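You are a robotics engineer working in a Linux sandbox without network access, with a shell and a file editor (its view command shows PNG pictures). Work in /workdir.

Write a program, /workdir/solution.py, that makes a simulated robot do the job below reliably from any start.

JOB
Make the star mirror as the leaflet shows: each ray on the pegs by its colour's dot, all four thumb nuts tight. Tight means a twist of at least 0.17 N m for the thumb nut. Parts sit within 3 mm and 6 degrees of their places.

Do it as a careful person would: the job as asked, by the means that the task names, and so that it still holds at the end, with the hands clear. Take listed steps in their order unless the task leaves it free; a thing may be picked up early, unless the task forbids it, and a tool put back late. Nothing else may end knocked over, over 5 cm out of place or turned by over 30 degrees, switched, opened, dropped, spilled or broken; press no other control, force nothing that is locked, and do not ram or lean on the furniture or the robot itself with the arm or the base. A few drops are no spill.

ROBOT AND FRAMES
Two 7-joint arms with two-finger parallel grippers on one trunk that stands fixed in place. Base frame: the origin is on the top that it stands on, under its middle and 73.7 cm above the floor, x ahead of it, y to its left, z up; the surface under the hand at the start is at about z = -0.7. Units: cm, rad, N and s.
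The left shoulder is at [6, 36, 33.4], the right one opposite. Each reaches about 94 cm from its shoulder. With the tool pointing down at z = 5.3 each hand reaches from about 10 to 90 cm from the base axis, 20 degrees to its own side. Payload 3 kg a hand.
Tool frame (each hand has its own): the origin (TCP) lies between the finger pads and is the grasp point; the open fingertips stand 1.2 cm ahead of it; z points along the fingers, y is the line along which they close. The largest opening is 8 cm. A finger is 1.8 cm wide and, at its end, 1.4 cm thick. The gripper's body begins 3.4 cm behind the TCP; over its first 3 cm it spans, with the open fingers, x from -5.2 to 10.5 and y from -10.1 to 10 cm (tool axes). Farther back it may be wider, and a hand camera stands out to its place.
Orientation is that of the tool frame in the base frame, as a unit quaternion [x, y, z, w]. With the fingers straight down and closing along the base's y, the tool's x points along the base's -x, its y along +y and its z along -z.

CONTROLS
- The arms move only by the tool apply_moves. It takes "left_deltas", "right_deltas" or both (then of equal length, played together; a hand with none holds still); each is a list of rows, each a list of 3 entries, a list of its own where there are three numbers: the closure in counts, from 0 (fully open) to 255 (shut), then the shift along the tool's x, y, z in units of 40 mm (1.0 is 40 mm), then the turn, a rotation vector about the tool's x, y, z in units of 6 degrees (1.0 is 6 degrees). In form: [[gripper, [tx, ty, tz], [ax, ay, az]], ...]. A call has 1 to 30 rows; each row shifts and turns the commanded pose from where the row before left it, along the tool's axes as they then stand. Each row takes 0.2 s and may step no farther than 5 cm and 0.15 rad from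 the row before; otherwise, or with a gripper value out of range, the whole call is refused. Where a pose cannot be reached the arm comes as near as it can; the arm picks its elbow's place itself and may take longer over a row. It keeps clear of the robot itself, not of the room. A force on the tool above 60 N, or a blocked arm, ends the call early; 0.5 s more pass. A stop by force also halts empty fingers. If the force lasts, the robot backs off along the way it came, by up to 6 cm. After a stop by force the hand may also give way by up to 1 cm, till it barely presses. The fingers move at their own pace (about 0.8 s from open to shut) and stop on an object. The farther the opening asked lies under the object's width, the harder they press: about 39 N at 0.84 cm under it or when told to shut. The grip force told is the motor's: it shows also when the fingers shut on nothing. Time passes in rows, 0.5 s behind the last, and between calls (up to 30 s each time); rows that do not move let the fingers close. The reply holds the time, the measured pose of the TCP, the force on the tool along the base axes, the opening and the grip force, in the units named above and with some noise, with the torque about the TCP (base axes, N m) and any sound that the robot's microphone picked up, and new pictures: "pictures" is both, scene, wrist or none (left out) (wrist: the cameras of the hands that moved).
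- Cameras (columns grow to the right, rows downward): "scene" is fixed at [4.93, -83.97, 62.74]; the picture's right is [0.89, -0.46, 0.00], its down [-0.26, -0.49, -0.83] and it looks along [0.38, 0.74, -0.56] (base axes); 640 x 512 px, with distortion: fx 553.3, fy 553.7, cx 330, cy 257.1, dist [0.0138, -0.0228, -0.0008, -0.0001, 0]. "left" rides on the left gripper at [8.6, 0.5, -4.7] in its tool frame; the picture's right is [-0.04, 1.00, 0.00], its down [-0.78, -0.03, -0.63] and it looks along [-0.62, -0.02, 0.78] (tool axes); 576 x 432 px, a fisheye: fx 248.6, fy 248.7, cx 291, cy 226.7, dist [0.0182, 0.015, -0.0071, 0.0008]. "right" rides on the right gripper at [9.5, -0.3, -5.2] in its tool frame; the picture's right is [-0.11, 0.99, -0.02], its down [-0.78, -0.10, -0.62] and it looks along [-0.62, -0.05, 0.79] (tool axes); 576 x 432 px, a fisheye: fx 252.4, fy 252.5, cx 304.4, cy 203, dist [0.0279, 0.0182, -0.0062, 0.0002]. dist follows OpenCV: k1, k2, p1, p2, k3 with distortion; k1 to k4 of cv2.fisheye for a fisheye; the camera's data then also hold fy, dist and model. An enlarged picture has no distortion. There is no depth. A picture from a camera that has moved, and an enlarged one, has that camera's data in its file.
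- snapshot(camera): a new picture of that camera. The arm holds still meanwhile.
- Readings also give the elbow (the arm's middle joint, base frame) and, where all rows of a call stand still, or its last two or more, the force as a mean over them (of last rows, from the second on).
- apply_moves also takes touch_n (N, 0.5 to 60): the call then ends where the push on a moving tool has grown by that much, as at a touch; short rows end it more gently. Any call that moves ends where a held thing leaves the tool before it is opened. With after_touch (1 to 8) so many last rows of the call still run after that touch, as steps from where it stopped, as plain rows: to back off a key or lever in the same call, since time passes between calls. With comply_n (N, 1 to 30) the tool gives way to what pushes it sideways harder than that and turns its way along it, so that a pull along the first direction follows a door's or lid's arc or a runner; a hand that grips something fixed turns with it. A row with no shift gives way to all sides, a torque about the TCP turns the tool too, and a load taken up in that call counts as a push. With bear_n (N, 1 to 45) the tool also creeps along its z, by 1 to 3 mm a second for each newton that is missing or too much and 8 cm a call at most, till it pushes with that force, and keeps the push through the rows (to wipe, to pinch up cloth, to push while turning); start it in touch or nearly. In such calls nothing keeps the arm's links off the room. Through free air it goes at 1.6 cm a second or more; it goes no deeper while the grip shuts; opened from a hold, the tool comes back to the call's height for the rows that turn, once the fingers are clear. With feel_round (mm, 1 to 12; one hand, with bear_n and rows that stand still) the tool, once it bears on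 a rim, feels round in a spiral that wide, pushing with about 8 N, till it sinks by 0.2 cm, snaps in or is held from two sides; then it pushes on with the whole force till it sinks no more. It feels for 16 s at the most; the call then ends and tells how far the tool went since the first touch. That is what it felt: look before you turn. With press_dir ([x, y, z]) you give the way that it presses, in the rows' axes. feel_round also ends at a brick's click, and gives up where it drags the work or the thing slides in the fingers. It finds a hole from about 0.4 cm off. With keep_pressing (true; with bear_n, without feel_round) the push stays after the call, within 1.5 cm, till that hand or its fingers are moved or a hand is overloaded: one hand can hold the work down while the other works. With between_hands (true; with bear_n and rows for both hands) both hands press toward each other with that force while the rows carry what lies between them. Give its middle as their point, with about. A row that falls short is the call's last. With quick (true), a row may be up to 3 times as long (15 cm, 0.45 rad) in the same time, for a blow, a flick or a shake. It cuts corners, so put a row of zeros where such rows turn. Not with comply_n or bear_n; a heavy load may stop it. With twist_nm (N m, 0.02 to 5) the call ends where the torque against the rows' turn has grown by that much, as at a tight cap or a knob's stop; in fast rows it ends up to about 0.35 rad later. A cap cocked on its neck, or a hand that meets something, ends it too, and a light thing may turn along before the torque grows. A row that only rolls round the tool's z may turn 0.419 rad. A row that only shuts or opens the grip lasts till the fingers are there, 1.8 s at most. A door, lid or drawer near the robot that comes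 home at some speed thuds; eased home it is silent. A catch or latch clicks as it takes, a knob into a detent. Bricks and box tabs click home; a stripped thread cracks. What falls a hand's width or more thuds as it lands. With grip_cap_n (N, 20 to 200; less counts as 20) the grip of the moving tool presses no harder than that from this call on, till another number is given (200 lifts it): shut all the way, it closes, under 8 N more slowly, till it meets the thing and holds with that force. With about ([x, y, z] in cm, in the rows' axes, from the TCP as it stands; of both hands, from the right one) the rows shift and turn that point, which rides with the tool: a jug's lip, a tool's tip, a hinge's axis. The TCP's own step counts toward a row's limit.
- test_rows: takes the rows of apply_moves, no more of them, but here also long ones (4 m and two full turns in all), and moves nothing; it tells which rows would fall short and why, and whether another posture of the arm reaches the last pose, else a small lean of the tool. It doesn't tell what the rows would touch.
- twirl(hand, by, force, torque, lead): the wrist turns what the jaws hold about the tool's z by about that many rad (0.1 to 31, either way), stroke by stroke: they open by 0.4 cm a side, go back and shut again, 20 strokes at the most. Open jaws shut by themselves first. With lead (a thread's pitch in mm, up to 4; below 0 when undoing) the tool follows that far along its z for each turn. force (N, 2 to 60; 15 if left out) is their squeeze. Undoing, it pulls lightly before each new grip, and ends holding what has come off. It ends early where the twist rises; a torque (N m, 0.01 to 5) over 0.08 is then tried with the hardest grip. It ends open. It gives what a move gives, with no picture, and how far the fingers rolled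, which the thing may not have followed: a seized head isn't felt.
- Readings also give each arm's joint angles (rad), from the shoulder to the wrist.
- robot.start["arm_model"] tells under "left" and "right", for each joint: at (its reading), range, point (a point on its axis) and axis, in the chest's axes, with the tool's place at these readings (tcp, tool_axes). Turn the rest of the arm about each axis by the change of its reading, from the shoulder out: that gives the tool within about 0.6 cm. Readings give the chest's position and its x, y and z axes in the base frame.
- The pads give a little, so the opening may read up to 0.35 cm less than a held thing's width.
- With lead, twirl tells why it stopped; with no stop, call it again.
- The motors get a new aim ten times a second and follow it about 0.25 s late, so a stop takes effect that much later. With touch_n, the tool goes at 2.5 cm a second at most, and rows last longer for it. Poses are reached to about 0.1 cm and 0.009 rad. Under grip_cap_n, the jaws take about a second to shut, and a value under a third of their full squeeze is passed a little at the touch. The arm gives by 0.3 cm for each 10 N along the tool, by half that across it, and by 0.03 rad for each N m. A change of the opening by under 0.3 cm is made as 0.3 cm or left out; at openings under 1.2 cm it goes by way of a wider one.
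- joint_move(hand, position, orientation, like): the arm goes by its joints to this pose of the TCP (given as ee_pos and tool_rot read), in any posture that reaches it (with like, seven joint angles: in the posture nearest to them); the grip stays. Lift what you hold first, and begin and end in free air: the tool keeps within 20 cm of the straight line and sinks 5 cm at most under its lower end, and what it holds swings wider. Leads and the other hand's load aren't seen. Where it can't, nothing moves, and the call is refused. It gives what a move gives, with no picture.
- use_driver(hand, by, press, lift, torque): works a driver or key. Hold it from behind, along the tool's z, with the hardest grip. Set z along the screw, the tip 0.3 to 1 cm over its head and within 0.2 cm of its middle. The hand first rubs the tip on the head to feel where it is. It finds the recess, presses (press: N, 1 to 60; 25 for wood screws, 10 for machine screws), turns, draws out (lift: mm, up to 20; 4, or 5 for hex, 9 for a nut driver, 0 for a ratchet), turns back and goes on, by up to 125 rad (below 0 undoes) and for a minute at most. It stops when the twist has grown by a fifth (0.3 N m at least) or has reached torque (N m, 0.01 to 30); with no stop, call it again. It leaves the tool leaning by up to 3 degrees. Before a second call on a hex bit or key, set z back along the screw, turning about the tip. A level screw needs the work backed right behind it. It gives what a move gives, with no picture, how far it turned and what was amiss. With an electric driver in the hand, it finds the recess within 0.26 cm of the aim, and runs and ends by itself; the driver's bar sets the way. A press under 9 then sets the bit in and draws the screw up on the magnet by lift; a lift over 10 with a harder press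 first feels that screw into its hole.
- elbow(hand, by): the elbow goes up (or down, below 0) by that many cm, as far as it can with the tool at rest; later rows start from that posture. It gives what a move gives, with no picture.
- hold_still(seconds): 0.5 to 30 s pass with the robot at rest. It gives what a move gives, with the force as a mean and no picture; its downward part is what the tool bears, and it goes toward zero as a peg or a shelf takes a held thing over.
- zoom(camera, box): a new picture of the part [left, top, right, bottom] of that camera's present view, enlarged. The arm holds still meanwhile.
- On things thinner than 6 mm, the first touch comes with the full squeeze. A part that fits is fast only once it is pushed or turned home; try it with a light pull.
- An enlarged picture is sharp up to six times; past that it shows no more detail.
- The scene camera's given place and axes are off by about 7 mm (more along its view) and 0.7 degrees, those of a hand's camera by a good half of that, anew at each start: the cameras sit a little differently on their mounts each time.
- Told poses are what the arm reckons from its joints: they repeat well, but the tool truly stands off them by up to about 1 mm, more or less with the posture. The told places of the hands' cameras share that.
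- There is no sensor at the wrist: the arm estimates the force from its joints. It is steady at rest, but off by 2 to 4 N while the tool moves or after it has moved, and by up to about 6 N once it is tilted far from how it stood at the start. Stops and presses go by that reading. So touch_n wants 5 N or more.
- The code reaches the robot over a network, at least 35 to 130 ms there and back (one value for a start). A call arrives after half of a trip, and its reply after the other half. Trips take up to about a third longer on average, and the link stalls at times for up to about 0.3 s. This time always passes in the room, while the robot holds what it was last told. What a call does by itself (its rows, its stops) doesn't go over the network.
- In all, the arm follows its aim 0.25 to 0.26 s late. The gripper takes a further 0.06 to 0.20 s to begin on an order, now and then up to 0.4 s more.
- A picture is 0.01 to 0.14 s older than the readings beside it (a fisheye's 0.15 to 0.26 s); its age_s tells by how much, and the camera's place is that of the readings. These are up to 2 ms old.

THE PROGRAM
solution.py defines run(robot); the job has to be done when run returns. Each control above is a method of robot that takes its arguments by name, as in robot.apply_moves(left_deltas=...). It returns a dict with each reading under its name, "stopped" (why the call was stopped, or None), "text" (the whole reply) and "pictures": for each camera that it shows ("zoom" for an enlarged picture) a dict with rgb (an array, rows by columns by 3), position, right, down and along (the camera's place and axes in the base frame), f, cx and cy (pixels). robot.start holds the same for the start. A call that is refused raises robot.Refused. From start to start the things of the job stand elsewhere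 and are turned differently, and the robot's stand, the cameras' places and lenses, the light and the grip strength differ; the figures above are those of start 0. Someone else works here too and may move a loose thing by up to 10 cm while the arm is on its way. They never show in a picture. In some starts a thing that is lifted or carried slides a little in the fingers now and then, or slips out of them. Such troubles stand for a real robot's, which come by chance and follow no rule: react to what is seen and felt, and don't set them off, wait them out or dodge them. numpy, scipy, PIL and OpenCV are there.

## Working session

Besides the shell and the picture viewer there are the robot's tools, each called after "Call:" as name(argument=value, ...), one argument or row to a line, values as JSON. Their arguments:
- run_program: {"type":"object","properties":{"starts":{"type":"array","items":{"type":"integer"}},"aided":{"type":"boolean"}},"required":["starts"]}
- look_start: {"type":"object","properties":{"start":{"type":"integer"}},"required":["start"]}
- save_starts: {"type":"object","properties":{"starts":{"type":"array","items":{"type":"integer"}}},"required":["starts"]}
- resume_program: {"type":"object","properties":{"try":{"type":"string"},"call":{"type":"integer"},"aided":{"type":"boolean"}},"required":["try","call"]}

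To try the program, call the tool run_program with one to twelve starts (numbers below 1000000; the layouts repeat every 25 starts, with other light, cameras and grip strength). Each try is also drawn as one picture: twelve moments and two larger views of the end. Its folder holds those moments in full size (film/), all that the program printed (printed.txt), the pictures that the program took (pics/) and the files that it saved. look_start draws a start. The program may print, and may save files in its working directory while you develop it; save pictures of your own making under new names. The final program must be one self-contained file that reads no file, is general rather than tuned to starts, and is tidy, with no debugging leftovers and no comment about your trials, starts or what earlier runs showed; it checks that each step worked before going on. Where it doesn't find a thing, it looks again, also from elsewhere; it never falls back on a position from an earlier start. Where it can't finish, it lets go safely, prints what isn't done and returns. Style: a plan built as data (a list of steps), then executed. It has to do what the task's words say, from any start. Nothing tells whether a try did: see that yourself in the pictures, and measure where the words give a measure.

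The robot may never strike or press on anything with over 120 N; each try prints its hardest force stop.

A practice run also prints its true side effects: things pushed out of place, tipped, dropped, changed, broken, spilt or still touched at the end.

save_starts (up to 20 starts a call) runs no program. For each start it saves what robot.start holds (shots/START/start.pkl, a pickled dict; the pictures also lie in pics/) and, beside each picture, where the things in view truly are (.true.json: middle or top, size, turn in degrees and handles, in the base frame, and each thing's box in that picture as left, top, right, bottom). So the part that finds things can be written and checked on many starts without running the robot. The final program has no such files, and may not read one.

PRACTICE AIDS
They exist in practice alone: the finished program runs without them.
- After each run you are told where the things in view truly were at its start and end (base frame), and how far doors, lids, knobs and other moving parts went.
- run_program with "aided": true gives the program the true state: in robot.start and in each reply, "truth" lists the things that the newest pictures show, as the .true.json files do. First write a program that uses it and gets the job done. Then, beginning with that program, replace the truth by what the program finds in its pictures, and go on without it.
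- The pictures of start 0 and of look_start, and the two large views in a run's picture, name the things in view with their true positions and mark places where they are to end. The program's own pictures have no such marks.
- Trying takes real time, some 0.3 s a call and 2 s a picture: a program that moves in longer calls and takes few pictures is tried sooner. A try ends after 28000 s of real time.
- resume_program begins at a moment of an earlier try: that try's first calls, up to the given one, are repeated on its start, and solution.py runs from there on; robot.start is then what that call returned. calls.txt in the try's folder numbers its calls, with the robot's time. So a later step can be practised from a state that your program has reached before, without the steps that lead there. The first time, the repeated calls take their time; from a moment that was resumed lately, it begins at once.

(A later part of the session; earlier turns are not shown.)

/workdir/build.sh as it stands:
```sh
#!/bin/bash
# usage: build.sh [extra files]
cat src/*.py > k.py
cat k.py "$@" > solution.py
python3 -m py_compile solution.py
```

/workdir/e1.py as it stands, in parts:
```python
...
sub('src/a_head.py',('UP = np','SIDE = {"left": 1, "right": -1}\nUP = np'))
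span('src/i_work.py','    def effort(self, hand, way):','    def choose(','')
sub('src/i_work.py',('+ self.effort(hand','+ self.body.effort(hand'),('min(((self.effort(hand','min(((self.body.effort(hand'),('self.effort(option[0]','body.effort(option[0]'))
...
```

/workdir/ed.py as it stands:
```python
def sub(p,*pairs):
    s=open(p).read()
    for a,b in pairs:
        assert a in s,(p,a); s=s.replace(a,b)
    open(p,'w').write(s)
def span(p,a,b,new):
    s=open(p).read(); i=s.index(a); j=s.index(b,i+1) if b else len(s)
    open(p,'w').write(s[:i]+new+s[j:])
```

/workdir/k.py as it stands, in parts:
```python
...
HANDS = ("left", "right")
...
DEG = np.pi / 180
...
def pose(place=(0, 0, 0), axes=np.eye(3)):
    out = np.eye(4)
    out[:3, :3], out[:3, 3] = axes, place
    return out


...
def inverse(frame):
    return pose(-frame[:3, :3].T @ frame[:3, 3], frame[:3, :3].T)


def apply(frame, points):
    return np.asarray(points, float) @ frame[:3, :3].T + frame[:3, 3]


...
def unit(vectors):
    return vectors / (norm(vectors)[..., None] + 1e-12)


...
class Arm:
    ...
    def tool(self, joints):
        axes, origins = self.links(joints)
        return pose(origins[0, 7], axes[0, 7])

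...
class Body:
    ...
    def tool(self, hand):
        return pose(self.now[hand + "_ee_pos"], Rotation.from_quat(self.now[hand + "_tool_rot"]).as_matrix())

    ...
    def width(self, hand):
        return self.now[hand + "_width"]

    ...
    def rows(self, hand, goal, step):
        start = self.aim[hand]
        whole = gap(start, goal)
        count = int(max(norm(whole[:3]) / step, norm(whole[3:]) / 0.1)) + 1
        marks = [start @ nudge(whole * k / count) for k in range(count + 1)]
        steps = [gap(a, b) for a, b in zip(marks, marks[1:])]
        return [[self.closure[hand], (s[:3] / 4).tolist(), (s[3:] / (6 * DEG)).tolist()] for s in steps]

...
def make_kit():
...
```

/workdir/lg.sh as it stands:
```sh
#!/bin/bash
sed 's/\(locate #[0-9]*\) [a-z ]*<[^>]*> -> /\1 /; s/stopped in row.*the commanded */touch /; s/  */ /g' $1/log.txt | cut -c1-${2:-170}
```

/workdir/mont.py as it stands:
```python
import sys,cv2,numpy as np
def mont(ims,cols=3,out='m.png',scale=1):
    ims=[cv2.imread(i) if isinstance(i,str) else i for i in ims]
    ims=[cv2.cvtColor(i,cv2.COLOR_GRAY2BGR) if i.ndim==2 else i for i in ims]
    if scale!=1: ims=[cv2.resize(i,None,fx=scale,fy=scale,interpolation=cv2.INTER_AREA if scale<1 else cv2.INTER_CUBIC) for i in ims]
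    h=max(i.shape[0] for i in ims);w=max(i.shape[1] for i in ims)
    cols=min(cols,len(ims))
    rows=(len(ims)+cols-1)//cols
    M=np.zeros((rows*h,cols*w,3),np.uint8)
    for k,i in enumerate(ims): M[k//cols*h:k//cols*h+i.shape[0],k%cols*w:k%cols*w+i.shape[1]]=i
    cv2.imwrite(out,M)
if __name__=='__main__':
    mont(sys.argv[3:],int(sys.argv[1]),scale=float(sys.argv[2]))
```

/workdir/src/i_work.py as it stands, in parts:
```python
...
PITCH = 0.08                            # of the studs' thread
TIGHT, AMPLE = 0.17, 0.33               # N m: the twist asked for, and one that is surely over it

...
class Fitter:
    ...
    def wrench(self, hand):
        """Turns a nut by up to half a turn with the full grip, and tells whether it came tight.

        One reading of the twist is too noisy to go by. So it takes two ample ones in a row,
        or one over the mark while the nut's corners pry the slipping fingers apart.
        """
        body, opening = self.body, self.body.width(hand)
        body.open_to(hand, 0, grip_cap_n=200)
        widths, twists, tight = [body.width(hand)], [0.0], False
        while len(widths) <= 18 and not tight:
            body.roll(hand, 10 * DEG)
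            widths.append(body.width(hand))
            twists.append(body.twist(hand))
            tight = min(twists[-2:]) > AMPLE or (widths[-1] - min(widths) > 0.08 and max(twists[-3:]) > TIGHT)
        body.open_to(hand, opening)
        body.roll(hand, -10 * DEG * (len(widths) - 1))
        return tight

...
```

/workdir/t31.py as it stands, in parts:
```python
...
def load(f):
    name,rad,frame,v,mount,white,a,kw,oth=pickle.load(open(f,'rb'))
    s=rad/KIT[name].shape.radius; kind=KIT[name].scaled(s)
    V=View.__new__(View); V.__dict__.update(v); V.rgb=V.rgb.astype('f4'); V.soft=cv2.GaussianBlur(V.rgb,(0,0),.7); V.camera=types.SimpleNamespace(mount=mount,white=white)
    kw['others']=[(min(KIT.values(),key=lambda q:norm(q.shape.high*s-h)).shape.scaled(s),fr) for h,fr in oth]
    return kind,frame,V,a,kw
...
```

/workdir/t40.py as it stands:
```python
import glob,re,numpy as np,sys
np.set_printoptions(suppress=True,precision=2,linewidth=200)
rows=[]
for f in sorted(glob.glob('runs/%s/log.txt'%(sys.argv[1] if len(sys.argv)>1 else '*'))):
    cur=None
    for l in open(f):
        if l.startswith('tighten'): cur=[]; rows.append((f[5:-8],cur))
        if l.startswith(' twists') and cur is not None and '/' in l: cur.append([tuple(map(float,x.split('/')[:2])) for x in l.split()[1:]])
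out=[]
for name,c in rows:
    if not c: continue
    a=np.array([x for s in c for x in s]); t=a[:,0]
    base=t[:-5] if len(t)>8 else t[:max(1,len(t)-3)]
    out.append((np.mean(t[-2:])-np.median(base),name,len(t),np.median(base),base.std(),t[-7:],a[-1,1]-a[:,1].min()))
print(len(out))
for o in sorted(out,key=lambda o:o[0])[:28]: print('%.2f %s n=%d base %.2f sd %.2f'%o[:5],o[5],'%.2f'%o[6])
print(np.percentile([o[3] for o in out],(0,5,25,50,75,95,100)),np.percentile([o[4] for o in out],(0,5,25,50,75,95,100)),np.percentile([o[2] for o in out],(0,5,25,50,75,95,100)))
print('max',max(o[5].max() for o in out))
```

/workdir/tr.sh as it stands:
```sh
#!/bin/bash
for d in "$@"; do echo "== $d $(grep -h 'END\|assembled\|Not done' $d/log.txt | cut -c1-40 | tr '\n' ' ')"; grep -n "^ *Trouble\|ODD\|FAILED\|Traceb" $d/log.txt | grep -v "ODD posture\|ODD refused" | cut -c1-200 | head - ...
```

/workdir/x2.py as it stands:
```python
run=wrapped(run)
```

```bash
cd /workdir && python3 - <<'EOF'
from ed import *
sub('src/i_work.py', ('TIGHT, AMPLE = 0.17, 0.33  ','TIGHT, AMPLE = 0.17, 0.5   '),
('''So it takes two ample ones in a row,
''','''So it takes an ample mean of three,
'''),
('''[body.width(hand)], [0.0], False''','''[body.width(hand)], [0.0, 0.0], False'''),
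('''            tight = min(twists[-2:]) > AMPLE or (widths[-1] - min(widths) > 0.08 and max(twists[-3:]) > TIGHT)
''','''            pried = widths[-1] - min(widths) > 0.08
            tight = np.mean(twists[-3:]) > AMPLE or (pried and max(twists[-3:]) > TIGHT)
'''))
EOF
echo "AMPLE=5" > x7.py; ./build.sh dev.py x7.py x2.py && echo ok
```

```text
ok
```

Call:
run_program(
  starts=[211,126,128,134],
)

```text
start 211: the program ran to its end; ended at 1508 s after 1206 calls; force stops 0; side effects: none; picture: runs/034_start211/film.png
truly, at the start (base frame, cm): forked ray middle [38.0, 41.9, 1.1], turned 161.0 degrees; forked ray middle [49.6, 30.3, 1.1], turned -10.0 degrees; forked ray middle [27.3, -2.9, 1.1], turned 178.0 degrees; forked ray middle [35.6, 34.2, 1.1], turned -9.0 degrees; forked ray middle [39.1, -14.6, 1.1], turned 160.0 degrees; forked ray middle [51.2, 38.4, 1.1], turned 161.0 degrees; forked ray middle [41.1, -5.5, 1.1], turned -20.0 degrees; forked ray middle [25.3, -11.1, 1.1], turned 3.0 degrees; hanger strap middle [54.7, 48.3, 1.1], turned -125.0 degrees; round mirror middle [16.8, -25.5, 0.7], turned 173.0 degrees; clamp ring middle [36.8, -23.3, 1.2], turned 71.0 degrees; thumb nut middle [31.2, 47.6, 0.7], turned -125.0 degrees; thumb nut middle [35.3, 61.3, -0.1], turned -20.0 degrees; thumb nut middle [44.3, 45.0, 0.7], turned 13.0 degrees; thumb nut middle [45.4, 54.2, 0.7], turned 100.0 degrees; leaflet middle [65.3, 1.3, 13.4], turned -104.0 degrees
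truly, at the end (base frame, cm): forked ray middle [46.7, 15.1, 1.2], turned 7.0 degrees; forked ray middle [31.8, 19.0, 1.2], turned 142.0 degrees; forked ray middle [39.5, 5.8, 1.1], turned -82.0 degrees; forked ray middle [43.5, 20.5, 1.2], turned 52.0 degrees; forked ray middle [37.3, 22.2, 1.2], turned 98.0 degrees; forked ray middle [33.4, 7.4, 1.1], turned -127.0 degrees; forked ray middle [30.2, 12.8, 1.2], turned -172.0 degrees; forked ray middle [45.0, 8.9, 1.1], turned -37.0 degrees; hanger strap middle [46.8, 11.7, 1.2], turned -105.0 degrees; round mirror middle [38.4, 13.9, 1.7], turned 28.0 degrees; clamp ring middle [38.4, 13.9, 1.6], turned 75.0 degrees; thumb nut middle [34.3, 15.0, 2.5], turned 51.0 degrees; thumb nut middle [42.5, 12.8, 2.5], turned 48.0 degrees; thumb nut middle [37.3, 9.8, 2.5], turned 0.0 degrees; thumb nut middle [39.5, 18.1, 2.6], turned -4.0 degrees

start 126: the program ran to its end; ended at 1124 s after 913 calls; force stops 0; side effects: none; picture: runs/034_start126/film.png
truly, at the start (base frame, cm): forked ray middle [31.8, 38.3, 1.4], turned 175.0 degrees; forked ray middle [30.7, 30.4, 1.4], turned -16.0 degrees; forked ray middle [43.2, -16.7, 1.4], turned 1.0 degrees; forked ray middle [29.6, -8.3, 1.4], turned 8.0 degrees; forked ray middle [44.6, -8.3, 1.4], turned 5.0 degrees; forked ray middle [45.9, 29.1, 1.4], turned 16.0 degrees; forked ray middle [45.9, 37.8, 1.4], turned 173.0 degrees; forked ray middle [29.7, -16.8, 1.4], turned -177.0 degrees; hanger strap middle [46.8, 48.3, 1.4], turned 73.0 degrees; round mirror middle [23.3, -23.6, 1.2], turned -174.0 degrees; clamp ring middle [43.4, -26.4, 1.5], turned 81.0 degrees; thumb nut middle [29.1, 44.0, 1.1], turned 55.0 degrees; thumb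 nut middle [24.8, 56.4, 0.2], turned -1.0 degrees; thumb nut middle [32.7, 44.9, 1.1], turned -145.0 degrees; thumb nut middle [45.9, 55.4, 0.2], turned 134.0 degrees; leaflet middle [65.1, 10.1, 11.9], turned -92.0 degrees
truly, at the end (base frame, cm): forked ray middle [34.9, 18.8, 1.5], turned 109.0 degrees; forked ray middle [41.3, 18.5, 1.5], turned 64.0 degrees; forked ray middle [29.8, 8.2, 1.5], turned -161.0 degrees; forked ray middle [45.2, 7.2, 1.5], turned -26.0 degrees; forked ray middle [40.4, 3.0, 1.5], turned -71.0 degrees; forked ray middle [30.1, 14.5, 1.5], turned 154.0 degrees; forked ray middle [45.6, 13.6, 1.5], turned 18.0 degrees; forked ray middle [34.0, 3.4, 1.5], turned -116.0 degrees; hanger strap middle [46.4, 10.3, 1.5], turned -94.0 degrees; round mirror middle [37.6, 10.9, 2.1], turned -131.0 degrees; clamp ring middle [37.7, 10.8, 2.0], turned 86.0 degrees; thumb nut middle [37.4, 6.5, 2.9], turned 33.0 degrees; thumb nut middle [42.0, 10.6, 2.9], turned -38.0 degrees; thumb nut middle [37.9, 15.1, 2.9], turned -21.0 degrees; thumb nut middle [33.4, 11.1, 2.9], turned -177.0 degrees

start 128: the program ran to its end; ended at 1211 s after 923 calls; force stops 0; side effects: none; picture: runs/034_start128/film.png
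truly, at the start (base frame, cm): forked ray middle [30.5, 46.4, 1.6], turned 170.0 degrees; forked ray middle [44.0, -0.9, 1.6], turned -7.0 degrees; forked ray middle [29.2, -0.6, 1.6], turned -168.0 degrees; forked ray middle [43.1, -9.5, 1.6], turned 6.0 degrees; forked ray middle [30.6, 37.5, 1.6], turned 3.0 degrees; forked ray middle [45.0, 45.5, 1.6], turned -2.0 degrees; forked ray middle [44.8, 37.7, 1.6], turned -10.0 degrees; forked ray middle [28.6, -8.8, 1.6], turned 177.0 degrees; hanger strap middle [46.1, 55.5, 1.6], turned -102.0 degrees; round mirror middle [21.3, -20.7, 1.4], turned 67.0 degrees; clamp ring middle [43.6, -19.0, 1.7], turned 72.0 degrees; thumb nut middle [18.2, 53.0, 0.3], turned -128.0 degrees; thumb nut middle [23.8, 59.3, 1.2], turned -92.0 degrees; thumb nut middle [33.5, 55.7, 1.2], turned -61.0 degrees; thumb nut middle [45.2, 63.6, 0.3], turned 141.0 degrees; leaflet middle [63.3, 13.7, 12.2], turned -91.0 degrees
truly, at the end (base frame, cm): forked ray middle [44.8, 21.3, 1.7], turned 19.0 degrees; forked ray middle [29.4, 22.2, 1.7], turned 154.0 degrees; forked ray middle [39.6, 10.7, 1.7], turned -71.0 degrees; forked ray middle [33.3, 11.0, 1.7], turned -116.0 degrees; forked ray middle [34.2, 26.4, 1.7], turned 110.0 degrees; forked ray middle [40.6, 26.1, 1.7], turned 64.0 degrees; forked ray middle [29.0, 15.8, 1.7], turned -161.0 degrees; forked ray middle [44.4, 14.9, 1.7], turned -26.0 degrees; hanger strap middle [45.6, 18.0, 1.7], turned -93.0 degrees; round mirror middle [36.9, 18.6, 2.2], turned -160.0 degrees; clamp ring middle [37.0, 18.6, 2.1], turned 87.0 degrees; thumb nut middle [32.6, 18.8, 3.1], turned -132.0 degrees; thumb nut middle [37.2, 22.8, 3.1], turned -157.0 degrees; thumb nut middle [36.6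, 14.2, 3.0], turned -3.0 degrees; thumb nut middle [41.2, 18.3, 3.1], turned -82.0 degrees

start 134: the program ran to its end; ended at 1286 s after 1026 calls; force stops 0; side effects: none; picture: runs/034_start134/film.png
truly, at the start (base frame, cm): forked ray middle [46.2, 24.6, 1.6], turned 168.0 degrees; forked ray middle [27.9, -17.2, 1.6], turned 162.0 degrees; forked ray middle [31.4, 18.9, 1.6], turned 173.0 degrees; forked ray middle [41.4, -18.9, 1.6], turned -176.0 degrees; forked ray middle [41.2, -26.2, 1.6], turned -3.0 degrees; forked ray middle [32.2, 26.6, 1.6], turned 176.0 degrees; forked ray middle [45.9, 16.9, 1.6], turned 10.0 degrees; forked ray middle [27.5, -25.5, 1.6], turned 12.0 degrees; hanger strap middle [47.4, 34.4, 1.6], turned 89.0 degrees; round mirror middle [25.0, -43.9, 0.6], turned -163.0 degrees; clamp ring middle [40.0, -36.1, 1.7], turned -99.0 degrees; thumb nut middle [32.2, 35.8, 1.3], turned -37.0 degrees; thumb nut middle [36.2, 45.2, 0.5], turned -109.0 degrees; thumb nut middle [35.4, 32.8, 1.3], turned -98.0 degrees; thumb nut middle [41.8, 38.6, 1.3], turned 90.0 degrees; leaflet middle [64.7, -3.1, 13.2], turned -96.0 degrees
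truly, at the end (base frame, cm): forked ray middle [34.6, 7.4, 1.7], turned 104.0 degrees; forked ray middle [32.7, -7.0, 1.7], turned -121.0 degrees; forked ray middle [28.9, -2.2, 1.7], turned -167.0 degrees; forked ray middle [43.5, -4.1, 1.7], turned -30.0 degrees; forked ray middle [38.7, -7.8, 1.7], turned -76.0 degrees; forked ray middle [40.5, 6.7, 1.7], turned 60.0 degrees; forked ray middle [44.2, 1.9, 1.7], turned 14.0 degrees; forked ray middle [29.7, 3.8, 1.7], turned 150.0 degrees; hanger strap middle [44.8, -1.2, 1.7], turned -97.0 degrees; round mirror middle [36.6, -0.1, 2.3], turned 100.0 degrees; clamp ring middle [36.6, -0.1, 2.1], turned -97.0 degrees; thumb nut middle [32.6, 0.4, 3.0], turned -71.0 degrees; thumb nut middle [40.7, -0.7, 3.0], turned -5.0 degrees; thumb nut middle [37.1, 3.9, 3.0], turned 112.0 degrees; thumb nut middle [36.1, -4.2, 3.0], turned -36.0 degrees
```

```bash
cd /workdir && ./tr.sh runs/034*; sed -i 's/base=t\[:-5\] if len(t)>8/base=t[:-7] if len(t)>10/; s/t\[-7:\],/t[-11:],/' t40.py; python3 t40.py '034*'
```

```text
== runs/034_start126 The star mirror is assembled and its fou END 1613.9979379177094 1124.3 
== runs/034_start128 The star mirror is assembled and its fou END 1681.2296688556671 1210.8 
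== runs/034_start134 The star mirror is assembled and its fou END 1910.409841299057 1286.1 
== runs/034_start211 The star mirror is assembled and its fou END 1980.4315090179443 1508.3 
197:Trouble: the mirror does not sit in the fingers as it should
260:Trouble: the mirror does not sit in the fingers as it should
322:Trouble: the mirror does not sit in the fingers as it should
385:Trouble: the mirror does not sit in the fingers as it should
452:Trouble: the mirror did not settle on its seat
514:Trouble: a finger met something beside the mirror
576:Trouble: a finger met something beside the mirror
16
0.15 034_start128 n=8 base 0.49 sd 0.10 [0.49 0.37 0.53 0.67 0.48 0.8  0.66 0.61] 0.13
0.19 034_start211 n=6 base 0.39 sd 0.11 [0.28 0.39 0.54 0.7  0.62 0.54] 0.14
0.20 034_start128 n=6 base 0.49 sd 0.06 [0.49 0.46 0.59 0.76 0.84 0.53] 0.11
0.42 034_start211 n=5 base 0.30 sd 0.13 [0.17 0.44 0.3  0.84 0.62] 0.14
0.48 034_start134 n=44 base -0.06 sd 0.14 [0.11 0.34 0.24 0.3  0.23 0.22 0.28 0.51 0.55 0.45 0.38] 0.13
0.51 034_start211 n=50 base -0.01 sd 0.08 [-0.01  0.16  0.11  0.25  0.33  0.25  0.65  0.28  0.51  0.56  0.43] 0.12
0.54 034_start134 n=52 base -0.07 sd 0.11 [-0.07  0.23  0.35  0.17  0.22  0.19  0.39  0.18  0.36  0.51  0.43] 0.08
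0.54 034_start211 n=36 base 0.06 sd 0.13 [0.34 0.26 0.23 0.49 0.49 0.41 0.18 0.54 0.58 0.7  0.51] 0.12
0.55 034_start126 n=29 base 0.14 sd 0.16 [0.29 0.44 0.54 0.56 0.46 0.73 0.88 0.78 0.92 0.82 0.57] 0.11
0.56 034_start134 n=33 base -0.06 sd 0.10 [0.07 0.13 0.1  0.12 0.11 0.03 0.33 0.5  0.6  0.59 0.41] 0.13
0.57 034_start134 n=27 base -0.04 sd 0.11 [-0.09  0.05  0.19  0.31  0.08  0.45  0.45  0.58  0.39  0.58  0.47] 0.13
0.60 034_start128 n=28 base 0.02 sd 0.17 [0.28 0.28 0.43 0.51 0.2  0.41 0.22 0.41 0.47 0.63 0.62] 0.13
0.61 034_start126 n=29 base 0.17 sd 0.11 [0.29 0.3  0.41 0.55 0.46 0.61 0.76 0.78 0.88 0.98 0.57] 0.11
0.65 034_start126 n=21 base 0.17 sd 0.10 [0.35 0.45 0.39 0.14 0.5  0.47 0.63 0.8  0.94 0.96 0.68] 0.11
0.69 034_start126 n=18 base 0.17 sd 0.06 [0.21 0.18 0.29 0.3  0.56 0.62 0.62 0.84 0.9  1.01 0.71] 0.11
0.77 034_start128 n=36 base 0.05 sd 0.17 [0.35 0.4  0.48 0.43 0.3  0.4  0.48 0.73 0.72 0.97 0.67] 0.13
[-0.07 -0.06 -0.02  0.1   0.2   0.49  0.49] [0.06 0.06 0.1  0.11 0.14 0.17 0.17] [ 5.    5.75 15.5  28.5  36.   50.5  52.  ]
max 1.01
```

```bash
cd /workdir && ./lg.sh runs/034_start211 150 | sed -n 185,650p | grep -v "ray\|strap\|survey\|offsets\|^ *!!" | awk '/^recover/{skip=1; next} /^fit mirror/{skip=0} !skip || /touch/' | head -90
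```

```text
fit mirror @422 #353
 choose mirror<16.80 -25.33 0.12 y-13.3 t14.8> mirror -> {left mirror<16.80 -25.33 0.12 y-13.3 t14.8> <0.00 0.00 2.03 y80.0 t32.0>}
 pick {left mirror<16.80 -25.33 0.12 y-13.3 t14.8> <0.00 0.00 2.03 y80.0 t32.0>} @425 #354
 locate #360 S0.87<16.87 -25.33 -0.02 y-13.4 t15.2> d [ 0.07 -0.02 -0.14 0.37 -0.56 0. ] 0.1s
 locate #364 S0.81<16.88 -25.34 -0.03 y-13.4 t15.3> d [ 0.01 -0.02 -0. 0.1 -0.05 -0. ] 0.1s
 closed 4.30 30.90 [-0.8 -1.5 -0.2] <16.75 -25.85 1.98 y68.0 t17.4> [ 1.09 0.29 0.14 -0.81]
 insert {left mirror<16.88 -25.34 -0.03 y-13.4 t15.3> <0.00 0.00 2.03 y80.0 t32.0>} mirror @449 #368
 locate #370 S0.33<16.78 -25.26 5.68 y-14.7 t9.8> d [-0.36 -0.9 -0.06 -8.12 -7.21 -0.1 ] 0.6s
Trouble: the mirror does not sit in the fingers as it should
 locate #380 S0.88<16.83 -25.49 0.10 y-13.7 t14.2> d [-0.04 0.26 -0.12 14.14 0.74 0. ] 0.1s
 ODD posture [ 0.55 0.04 -0.05 2.44 0.2 0.98 0.36] [ 0.71 0.04 -0.21 2.44 0.21 0.98 0.35]
 board #385 0.87 [-0.01 -0.02 0.03 0.01] 
 locate #386 S0.85<45.59 15.07 1.02 y9.3 t0.3> d [ 0.05 -0. 0.01 -0.2 0.18 0.35] 0.1s
 locate #387 S0.88<37.33 21.08 1.03 y99.0 t0.3> d [ 0.06 0.03 0.02 -0.01 0.31 0.26] 0.2s
 locate #388 S0.92<31.41 12.82 1.00 y-171.0 t0.1> d [-0.06 -0.02 -0.02 0.08 0. 0.15] 0.1s
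 locate #389 S0.90<39.60 6.83 1.04 y-80.5 t0.4> d [ 0.03 -0.01 0.02 0.12 0.36 0.19] 0.1s
 locate #390 S0.88<42.70 19.76 1.04 y54.1 t0.2> d [ 0.06 0.01 0.02 -0.1 0.19 0.05] 0.1s
 locate #391 S0.90<32.68 18.12 1.06 y143.7 t0.5> d [-0.03 -0.02 0.03 -0.29 0.43 -0.01] 0.2s
 locate #392 S0.87<34.23 8.26 1.06 y-126.2 t0.6> d [-0. -0.01 0.04 0.45 0.38 0.06] 0.1s
 locate #393 S0.88<44.22 9.68 1.05 y-35.4 t0.3> d [-0. -0.01 -0.01 0.18 0.26 0.03] 0.1s
 locate #394 S0.89<46.89 11.85 1.07 y-13.6 t0.5> d [ 0. -0. 0.01 0.4 0.37 0.02] 0.1s
fit mirror @472 #394
 choose mirror<16.83 -25.49 0.10 y-13.7 t14.2> mirror -> {left mirror<16.83 -25.49 0.10 y-13.7 t14.2> <0.00 0.00 2.03 y50.0 t32.0>}
 pick {left mirror<16.83 -25.49 0.10 y-13.7 t14.2> <0.00 0.00 2.03 y50.0 t32.0>} @477 #395
 locate #400 S0.85<16.94 -25.47 -0.04 y-13.8 t14.6> d [ 0.1 0. -0.14 0.36 -0.4 0. ] 0.1s
 locate #403 S0.87<16.90 -25.47 -0.07 y-13.8 t14.7> d [-0.04 -0.01 -0.02 0.09 -0.03 -0. ] 0.5s
 closed 4.32 31.00 [-0.4 -1.3 -0.5] <16.80 -25.99 1.96 y40.7 t22.9> [ 0.97 0.39 0.23 -1.41]
 insert {left mirror<16.90 -25.47 -0.07 y-13.8 t14.7> <0.00 0.00 2.03 y50.0 t32.0>} mirror @500 #407
 locate #409 S0.12<18.02 -25.23 6.03 y-13.8 t14.6> d [0. 0. 0. 0. 0. 0.] 0.8s
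Trouble: the mirror does not sit in the fingers as it should
 locate #418 S0.89<16.82 -25.53 0.10 y-13.6 t14.1> d [-0.2 0.24 -0.14 13.97 0.78 -0. ] 0.1s
 board #423 0.86 [-0.01 0.02 -0.03 0.01] 
 locate #424 S0.86<45.59 15.09 1.00 y9.3 t0.3> d [-0. -0.01 0.01 -0.21 0.15 -0. ] 0.1s
 locate #425 S0.89<37.33 21.09 1.03 y99.0 t0.3> d [-0.01 -0. 0.04 -0.04 0.33 -0. ] 0.1s
 locate #426 S0.92<31.41 12.83 0.98 y-171.0 t0.1> d [-0. 0.01 -0. 0.1 -0.01 -0. ] 0.1s
 locate #427 S0.89<39.60 6.85 1.01 y-80.5 t0.4> d [ 0.01 -0. 0. 0.15 0.37 0. ] 0.1s
 locate #428 S0.87<42.70 19.78 0.99 y54.2 t0.2> d [-0.01 -0.01 -0.02 -0.09 0.15 0.01] 0.1s
 locate #429 S0.90<32.68 18.14 1.03 y143.7 t0.6> d [-0.01 0.01 -0. -0.34 0.44 0. ] 0.1s
 locate #430 S0.88<34.23 8.28 1.04 y-126.2 t0.6> d [-0. 0.01 0.01 0.44 0.41 0. ] 0.1s
 locate #431 S0.88<44.22 9.71 1.03 y-35.4 t0.3> d [-0. 0. 0.01 0.16 0.24 -0.01] 0.1s
 locate #432 S0.87<46.89 11.87 1.04 y-13.6 t0.4> d [-0. -0. 0. 0.34 0.28 -0.01] 0.1s
fit mirror @522 #432
 choose mirror<16.82 -25.53 0.10 y-13.6 t14.1> mirror -> {left mirror<16.82 -25.53 0.10 y-13.6 t14.1> <0.00 0.00 2.03 y90.0 t32.0>}
 pick {left mirror<16.82 -25.53 0.10 y-13.6 t14.1> <0.00 0.00 2.03 y90.0 t32.0>} @527 #433
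 locate #438 S0.88<16.89 -25.52 -0.09 y-13.8 t14.3> d [ 0.07 -0.02 -0.19 0.29 -0.55 0. ] 0.1s
 locate #441 S0.82<16.91 -25.53 -0.08 y-13.8 t14.4> d [ 0.02 -0.01 0.01 0.06 -0.01 -0. ] 0.1s
 closed 4.32 30.70 [-2.5 -1.6 -0.8] <16.82 -26.04 1.86 y76.4 t17.6> [ 1.12 0.25 -0.1 -0.43]
 insert {left mirror<16.91 -25.53 -0.08 y-13.8 t14.4> <0.00 0.00 2.03 y90.0 t32.0>} mirror @549 #445
 locate #447 S0.32<16.98 -25.50 6.11 y-15.5 t15.5> d [ 0.07 -0.78 0.38 -14.26 -15.66 0.15] 0.5s
Trouble: the mirror does not sit in the fingers as it should
 locate #457 S0.87<16.86 -25.49 0.11 y-13.6 t14.2> d [-0.16 0.26 -0.11 14.1 0.8 0. ] 0.1s
 ODD posture [0.49 0.04 0.01 2.44 0.2 0.98 0.36] [ 0.71 0.04 -0.21 2.44 0.21 0.98 0.35]
 board #462 0.87 [-0.03 0.01 0.02 -0.03] 
 locate #463 S0.86<45.57 15.11 1.01 y9.2 t0.3> d [ 0.01 0.01 -0.01 -0.19 0.17 -0. ] 0.1s
 locate #464 S0.88<37.31 21.11 1.05 y99.0 t0.3> d [ 0.01 -0. 0. -0.02 0.3 -0.01] 0.1s
 locate #465 S0.92<31.39 12.86 1.00 y-171.1 t0.1> d [-0. -0.01 0. 0.08 -0.03 -0. ] 0.1s
 locate #466 S0.89<39.58 6.87 1.02 y-80.5 t0.4> d [-0.01 0. 0. 0.12 0.4 0. ] 0.1s
 locate #467 S0.87<42.68 19.79 1.00 y54.1 t0.2> d [ 0.01 0. -0.01 -0.03 0.16 -0. ] 0.1s
 locate #468 S0.90<32.67 18.16 1.05 y143.7 t0.5> d [-0. -0.01 0.01 -0.27 0.44 0. ] 0.1s
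 locate #469 S0.87<34.21 8.30 1.06 y-126.2 t0.7> d [-0. -0. 0. 0.48 0.44 -0. ] 0.1s
 locate #470 S0.88<44.20 9.73 1.04 y-35.4 t0.3> d [-0. 0.01 0. 0.19 0.28 0.01] 0.1s
 locate #471 S0.89<46.87 11.89 1.04 y-13.6 t0.4> d [ 0. 0.01 -0.02 0.3 0.22 0. ] 0.1s
fit mirror @571 #471
 choose mirror<16.86 -25.49 0.11 y-13.6 t14.2> mirror -> {left mirror<16.86 -25.49 0.11 y-13.6 t14.2> <0.00 0.00 2.03 y40.0 t32.0>}
 pick {left mirror<16.86 -25.49 0.11 y-13.6 t14.2> <0.00 0.00 2.03 y40.0 t32.0>} @576 #472
 locate #477 S0.86<16.95 -25.49 -0.03 y-13.7 t14.6> d [ 0.09 -0.01 -0.14 0.46 -0.43 0. ] 0.1s
 locate #480 S0.89<16.97 -25.50 -0.05 y-13.8 t14.7> d [ 0.02 -0.01 -0.02 0.06 -0.06 -0. ] 0.4s
 closed 4.32 30.60 [ 0.2 -0.4 0.2] <16.86 -26.00 1.92 y32.0 t25.3> [ 1.03 0.31 0.31 -1.61]
 insert {left mirror<16.97 -25.50 -0.05 y-13.8 t14.7> <0.00 0.00 2.03 y40.0 t32.0>} mirror @598 #484
 locate #486 S0.30<18.12 -25.55 6.26 y-13.3 t29.7> d [ -0.1 -0.04 0.26 -23.18 28.06 -1.07] 0.8s
Trouble: the mirror does not sit in the fingers as it should
 locate #496 S0.88<16.92 -25.41 0.10 y-13.7 t14.7> d [-0.08 0.19 -0.14 14.56 0.64 0. ] 0.1s
 board #501 0.86 [0. 0.01 0.01 0.02] 
 locate #502 S0.85<45.57 15.12 1.04 y9.3 t0.2> d [-0. 0. 0.02 -0.18 0.14 0.02] 0.1s
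 locate #503 S0.89<37.32 21.12 1.07 y99.0 t0.3> d [-0. -0.01 0.01 -0.06 0.34 0.02] 0.1s
 locate #504 S0.91<31.41 12.86 1.02 y-171.0 t0.1> d [-0.01 0. 0.01 0.13 0.03 0.01] 0.1s
 locate #505 S0.90<39.60 6.88 1.05 y-80.5 t0.4> d [-0. 0.02 0.02 0.13 0.34 0.01] 0.1s
 locate #506 S0.86<42.69 19.80 1.02 y54.2 t0.2> d [ 0. -0. 0.01 -0.09 0.16 0.01] 0.1s
 locate #507 S0.90<32.68 18.17 1.08 y143.7 t0.5> d [-0.01 -0.01 0.02 -0.34 0.39 0.03] 0.1s
 locate #508 S0.87<34.21 8.29 1.05 y-126.2 t0.6> d [ 0.01 0.01 -0.01 0.44 0.38 0.01] 0.1s
 locate #509 S0.87<44.22 9.74 1.06 y-35.4 t0.3> d [0.01 0.01 0.01 0.23 0.25 0.01] 0.1s
 locate #510 S0.89<46.89 11.90 1.05 y-13.6 t0.4> d [ 0.01 0. -0. 0.3 0.26 0.01] 0.1s
fit mirror @621 #510
 choose mirror<16.92 -25.41 0.10 y-13.7 t14.7> mirror -> {right mirror<16.92 -25.41 0.10 y-13.7 t14.7> <-0.09 0.48 1.95 y-80.0 t56.0>}
 pick {right mirror<16.92 -25.41 0.10 y-13.7 t14.7> <-0.09 0.48 1.95 y-80.0 t56.0>} @626 #511
 locate #515 S0.91<16.92 -25.42 -0.03 y-13.8 t14.8> d [ 0.01 -0.05 -0.12 0.12 -0.3 0. ] 0.1s
 locate #518 S0.91<16.93 -25.44 -0.06 y-13.8 t15.0> d [ 0.01 -0.02 -0.02 0.19 -0.02 0. ] 0.1s
 closed 4.30 30.50 [-1.4 -0.3 -1.3] <16.78 -25.45 1.97 y-96.0 t41.3> [ 1.18 -0.16 -0.52 0.07]
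 insert {right mirror<16.93 -25.44 -0.06 y-13.8 t15.0> <-0.09 0.48 1.95 y-80.0 t56.0>} mirror @646 #522
 locate #524 S0.97<16.88 -23.49 5.94 y-13.7 t14.7> d [ 0.01 -0.08 -0.03 -0.26 -0.11 0. ] 0.1s
```

```bash
cd /workdir && ./lg.sh runs/034_start211 150 | sed -n 440,660p | grep -n -i "mirror\|touch\|closed" | cut -c1-150| head -50; sed -n 444,452p runs/034_start211/log.txt | cut -c1-200; P=runs/034_start211; python3 mont.py 3 0.8 $P/v0370.jpg $P/v0409.jpg runs/033_start161/v0410.jpg $(ls $P/v05[2-4]*.jpg | head -3)
```

```text
3: closed 4.30 30.50 [-1.4 -0.3 -1.3] <16.78 -25.45 1.97 y-96.0 t41.3> [ 1.18 -0.16 -0.52 0.07]
4: insert {right mirror<16.93 -25.44 -0.06 y-13.8 t15.0> <-0.09 0.48 1.95 y-80.0 t56.0>} mirror @646 #522
11: confirm right mirror<38.45 14.00 1.71 y-68.4 t14.0> mirror -> False
12: !! fit Trouble('the mirror did not settle on its seat')
13:Trouble: the mirror did not settle on its seat
15: survey [pink ray teal ray hanger strap clamp ring mirror] @661 #537
63:fit mirror @669 #551
64: survey [mirror] @669 #551
67: confirm left mirror<38.16 14.04 1.04 y-68.8 t0.0> mirror -> False
68: choose mirror<38.17 14.05 1.02 y-68.8 t0.0> mirror -> {left mirror<38.17 14.05 1.02 y-68.8 t0.0> <0.00 0.00 1.73 y-140.0 t0.0>}
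69: pick {left mirror<38.17 14.05 1.02 y-68.8 t0.0> <0.00 0.00 1.73 y-140.0 t0.0>} @674 #553
72: #562 apply_moves touch p <38.18 14.04 4.22 y151.2 t0.1>
73: !! pick Trouble('a finger met something beside the mirror')
74: !! fit Trouble('a finger met something beside the mirror')
75:Trouble: a finger met something beside the mirror
77: survey [pink ray teal ray hanger strap clamp ring mirror] @686 #563
125:fit mirror @693 #577
126: survey [mirror] @693 #577
129: confirm left mirror<38.18 14.05 1.02 y-68.8 t0.0> mirror -> False
130: choose mirror<38.18 14.05 1.06 y-68.8 t0.0> mirror -> {left mirror<38.18 14.05 1.06 y-68.8 t0.0> <0.00 0.00 1.73 y160.0 t0.0>}
131: pick {left mirror<38.18 14.05 1.06 y-68.8 t0.0> <0.00 0.00 1.73 y160.0 t0.0>} @697 #579
134: #588 apply_moves touch p <38.16 14.01 3.86 y91.3 t0.1>
135: !! pick Trouble('a finger met something beside the mirror')
136: !! fit Trouble('a finger met something beside the mirror')
137:Trouble: a finger met something beside the mirror
139: survey [pink ray teal ray hanger strap clamp ring mirror] @710 #589
187:fit mirror @718 #604
188: survey [mirror] @718 #604
191: confirm left mirror<38.20 14.05 1.02 y-68.8 t0.0> mirror -> False
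192: choose mirror<38.17 14.08 1.03 y-68.8 t0.0> mirror -> {left mirror<38.17 14.08 1.03 y-68.8 t0.0> <0.00 0.00 1.73 y-80.0 t0.0>}
193: pick {left mirror<38.17 14.08 1.03 y-68.8 t0.0> <0.00 0.00 1.73 y-80.0 t0.0>} @723 #606
196: closed 4.32 30.50 [-0.2 -0.4 -0.5] <38.21 14.09 2.77 y-148.7 t0.2> [ 0.55 0.03 -0.07 1.19]
197: insert {left mirror<38.21 14.08 0.99 y-68.8 t0.0> <0.00 0.00 1.73 y-80.0 t0.0>} mirror @738 #617
204: confirm left mirror<38.43 14.01 1.01 y-158.9 t0.0> mirror -> True
  locate #524 mirror <16.89 -23.42 5.99 y-13.7 t15.0> -> S0.97<16.88 -23.49 5.94 y-13.7 t14.7> d [ 0.01 -0.08 -0.03 -0.26 -0.11  0.  ] 0.1s
  board #527 0.94 [ 0.01  0.01 -0.    0.  ] 
  locate #530 mirror <38.43 14.00 3.71 y-68.3 t14.0> -> S0.96<38.46 13.97 3.74 y-68.3 t13.8> d [ 0.03  0.02  0.02 -0.13 -0.09  0.  ] 0.1s
 board #536 0.87 [-0.03 -0.04 -0.03 -0.06] 
  locate #537 mirror <38.45 14.00 1.71 y-68.4 t14.0> -> S0.84<38.16 14.04 1.04 y-68.8 t0.4> d [ -0.11  -0.4   -0.59 -13.29  -2.53  -0.  ] 0.1s
  offsets [0.26 0.   0.03]
 confirm  right mirror<38.45 14.00 1.71 y-68.4 t14.0> mirror -> False
 !! fit Trouble('the mirror did not settle on its seat')
Trouble: the mirror did not settle on its seat
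```

View /workdir/m.png

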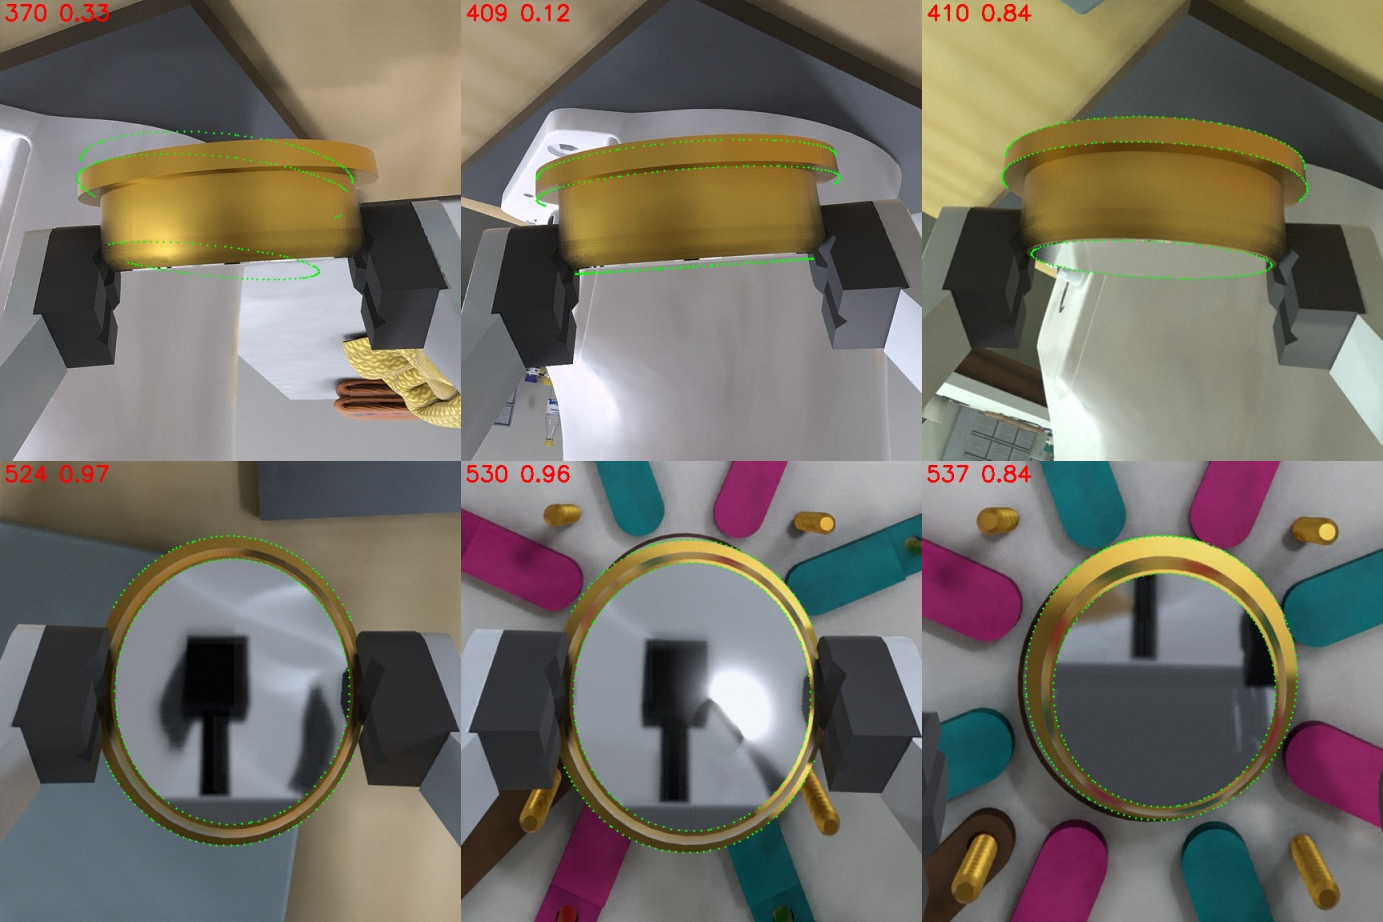

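```bash
cd /workdir && cat > t41.py <<'EOF'
from k import *
import pickle,glob
np.set_printoptions(suppress=True,precision=2,linewidth=200)
K=make_kit(); rows=[]
for f in sorted(glob.glob('shots/*/start.pkl')):
    s=pickle.load(open(f,'rb'))
    for h in HANDS:
        T=pose(s[h+'_ee_pos'],Rotation.from_quat(s[h+'_tool_rot']).as_matrix()); m=apply(inverse(T),s['pictures'][h]['position'])
        rows.append([*m]+[unit(apply(K[n].grips[0].tool(.95,l*DEG),m))[2] for n in ('mirror','thumb nut','pink ray','clamp ring') for l in (-10,-20,-25)])
print(len(rows)); print(np.percentile(rows,(0,10,50,90,100),axis=0))
EOF
python3 t41.py
```

```text
56
[[ 8.31 -0.72 -5.19  0.43  0.29  0.21  0.43  0.29  0.21  0.38  0.22  0.14  0.37  0.23  0.16]
 [ 8.51 -0.49 -5.05  0.45  0.3   0.22  0.45  0.3   0.22  0.4   0.24  0.16  0.38  0.24  0.17]
 [ 8.9  -0.12 -4.82  0.46  0.32  0.24  0.46  0.32  0.24  0.41  0.26  0.18  0.4   0.26  0.19]
 [ 9.36  0.44 -4.5   0.48  0.35  0.27  0.48  0.35  0.27  0.44  0.28  0.2   0.42  0.29  0.21]
 [ 9.56  0.62 -4.39  0.49  0.35  0.28  0.49  0.35  0.28  0.44  0.29  0.21  0.43  0.29  0.22]]
```

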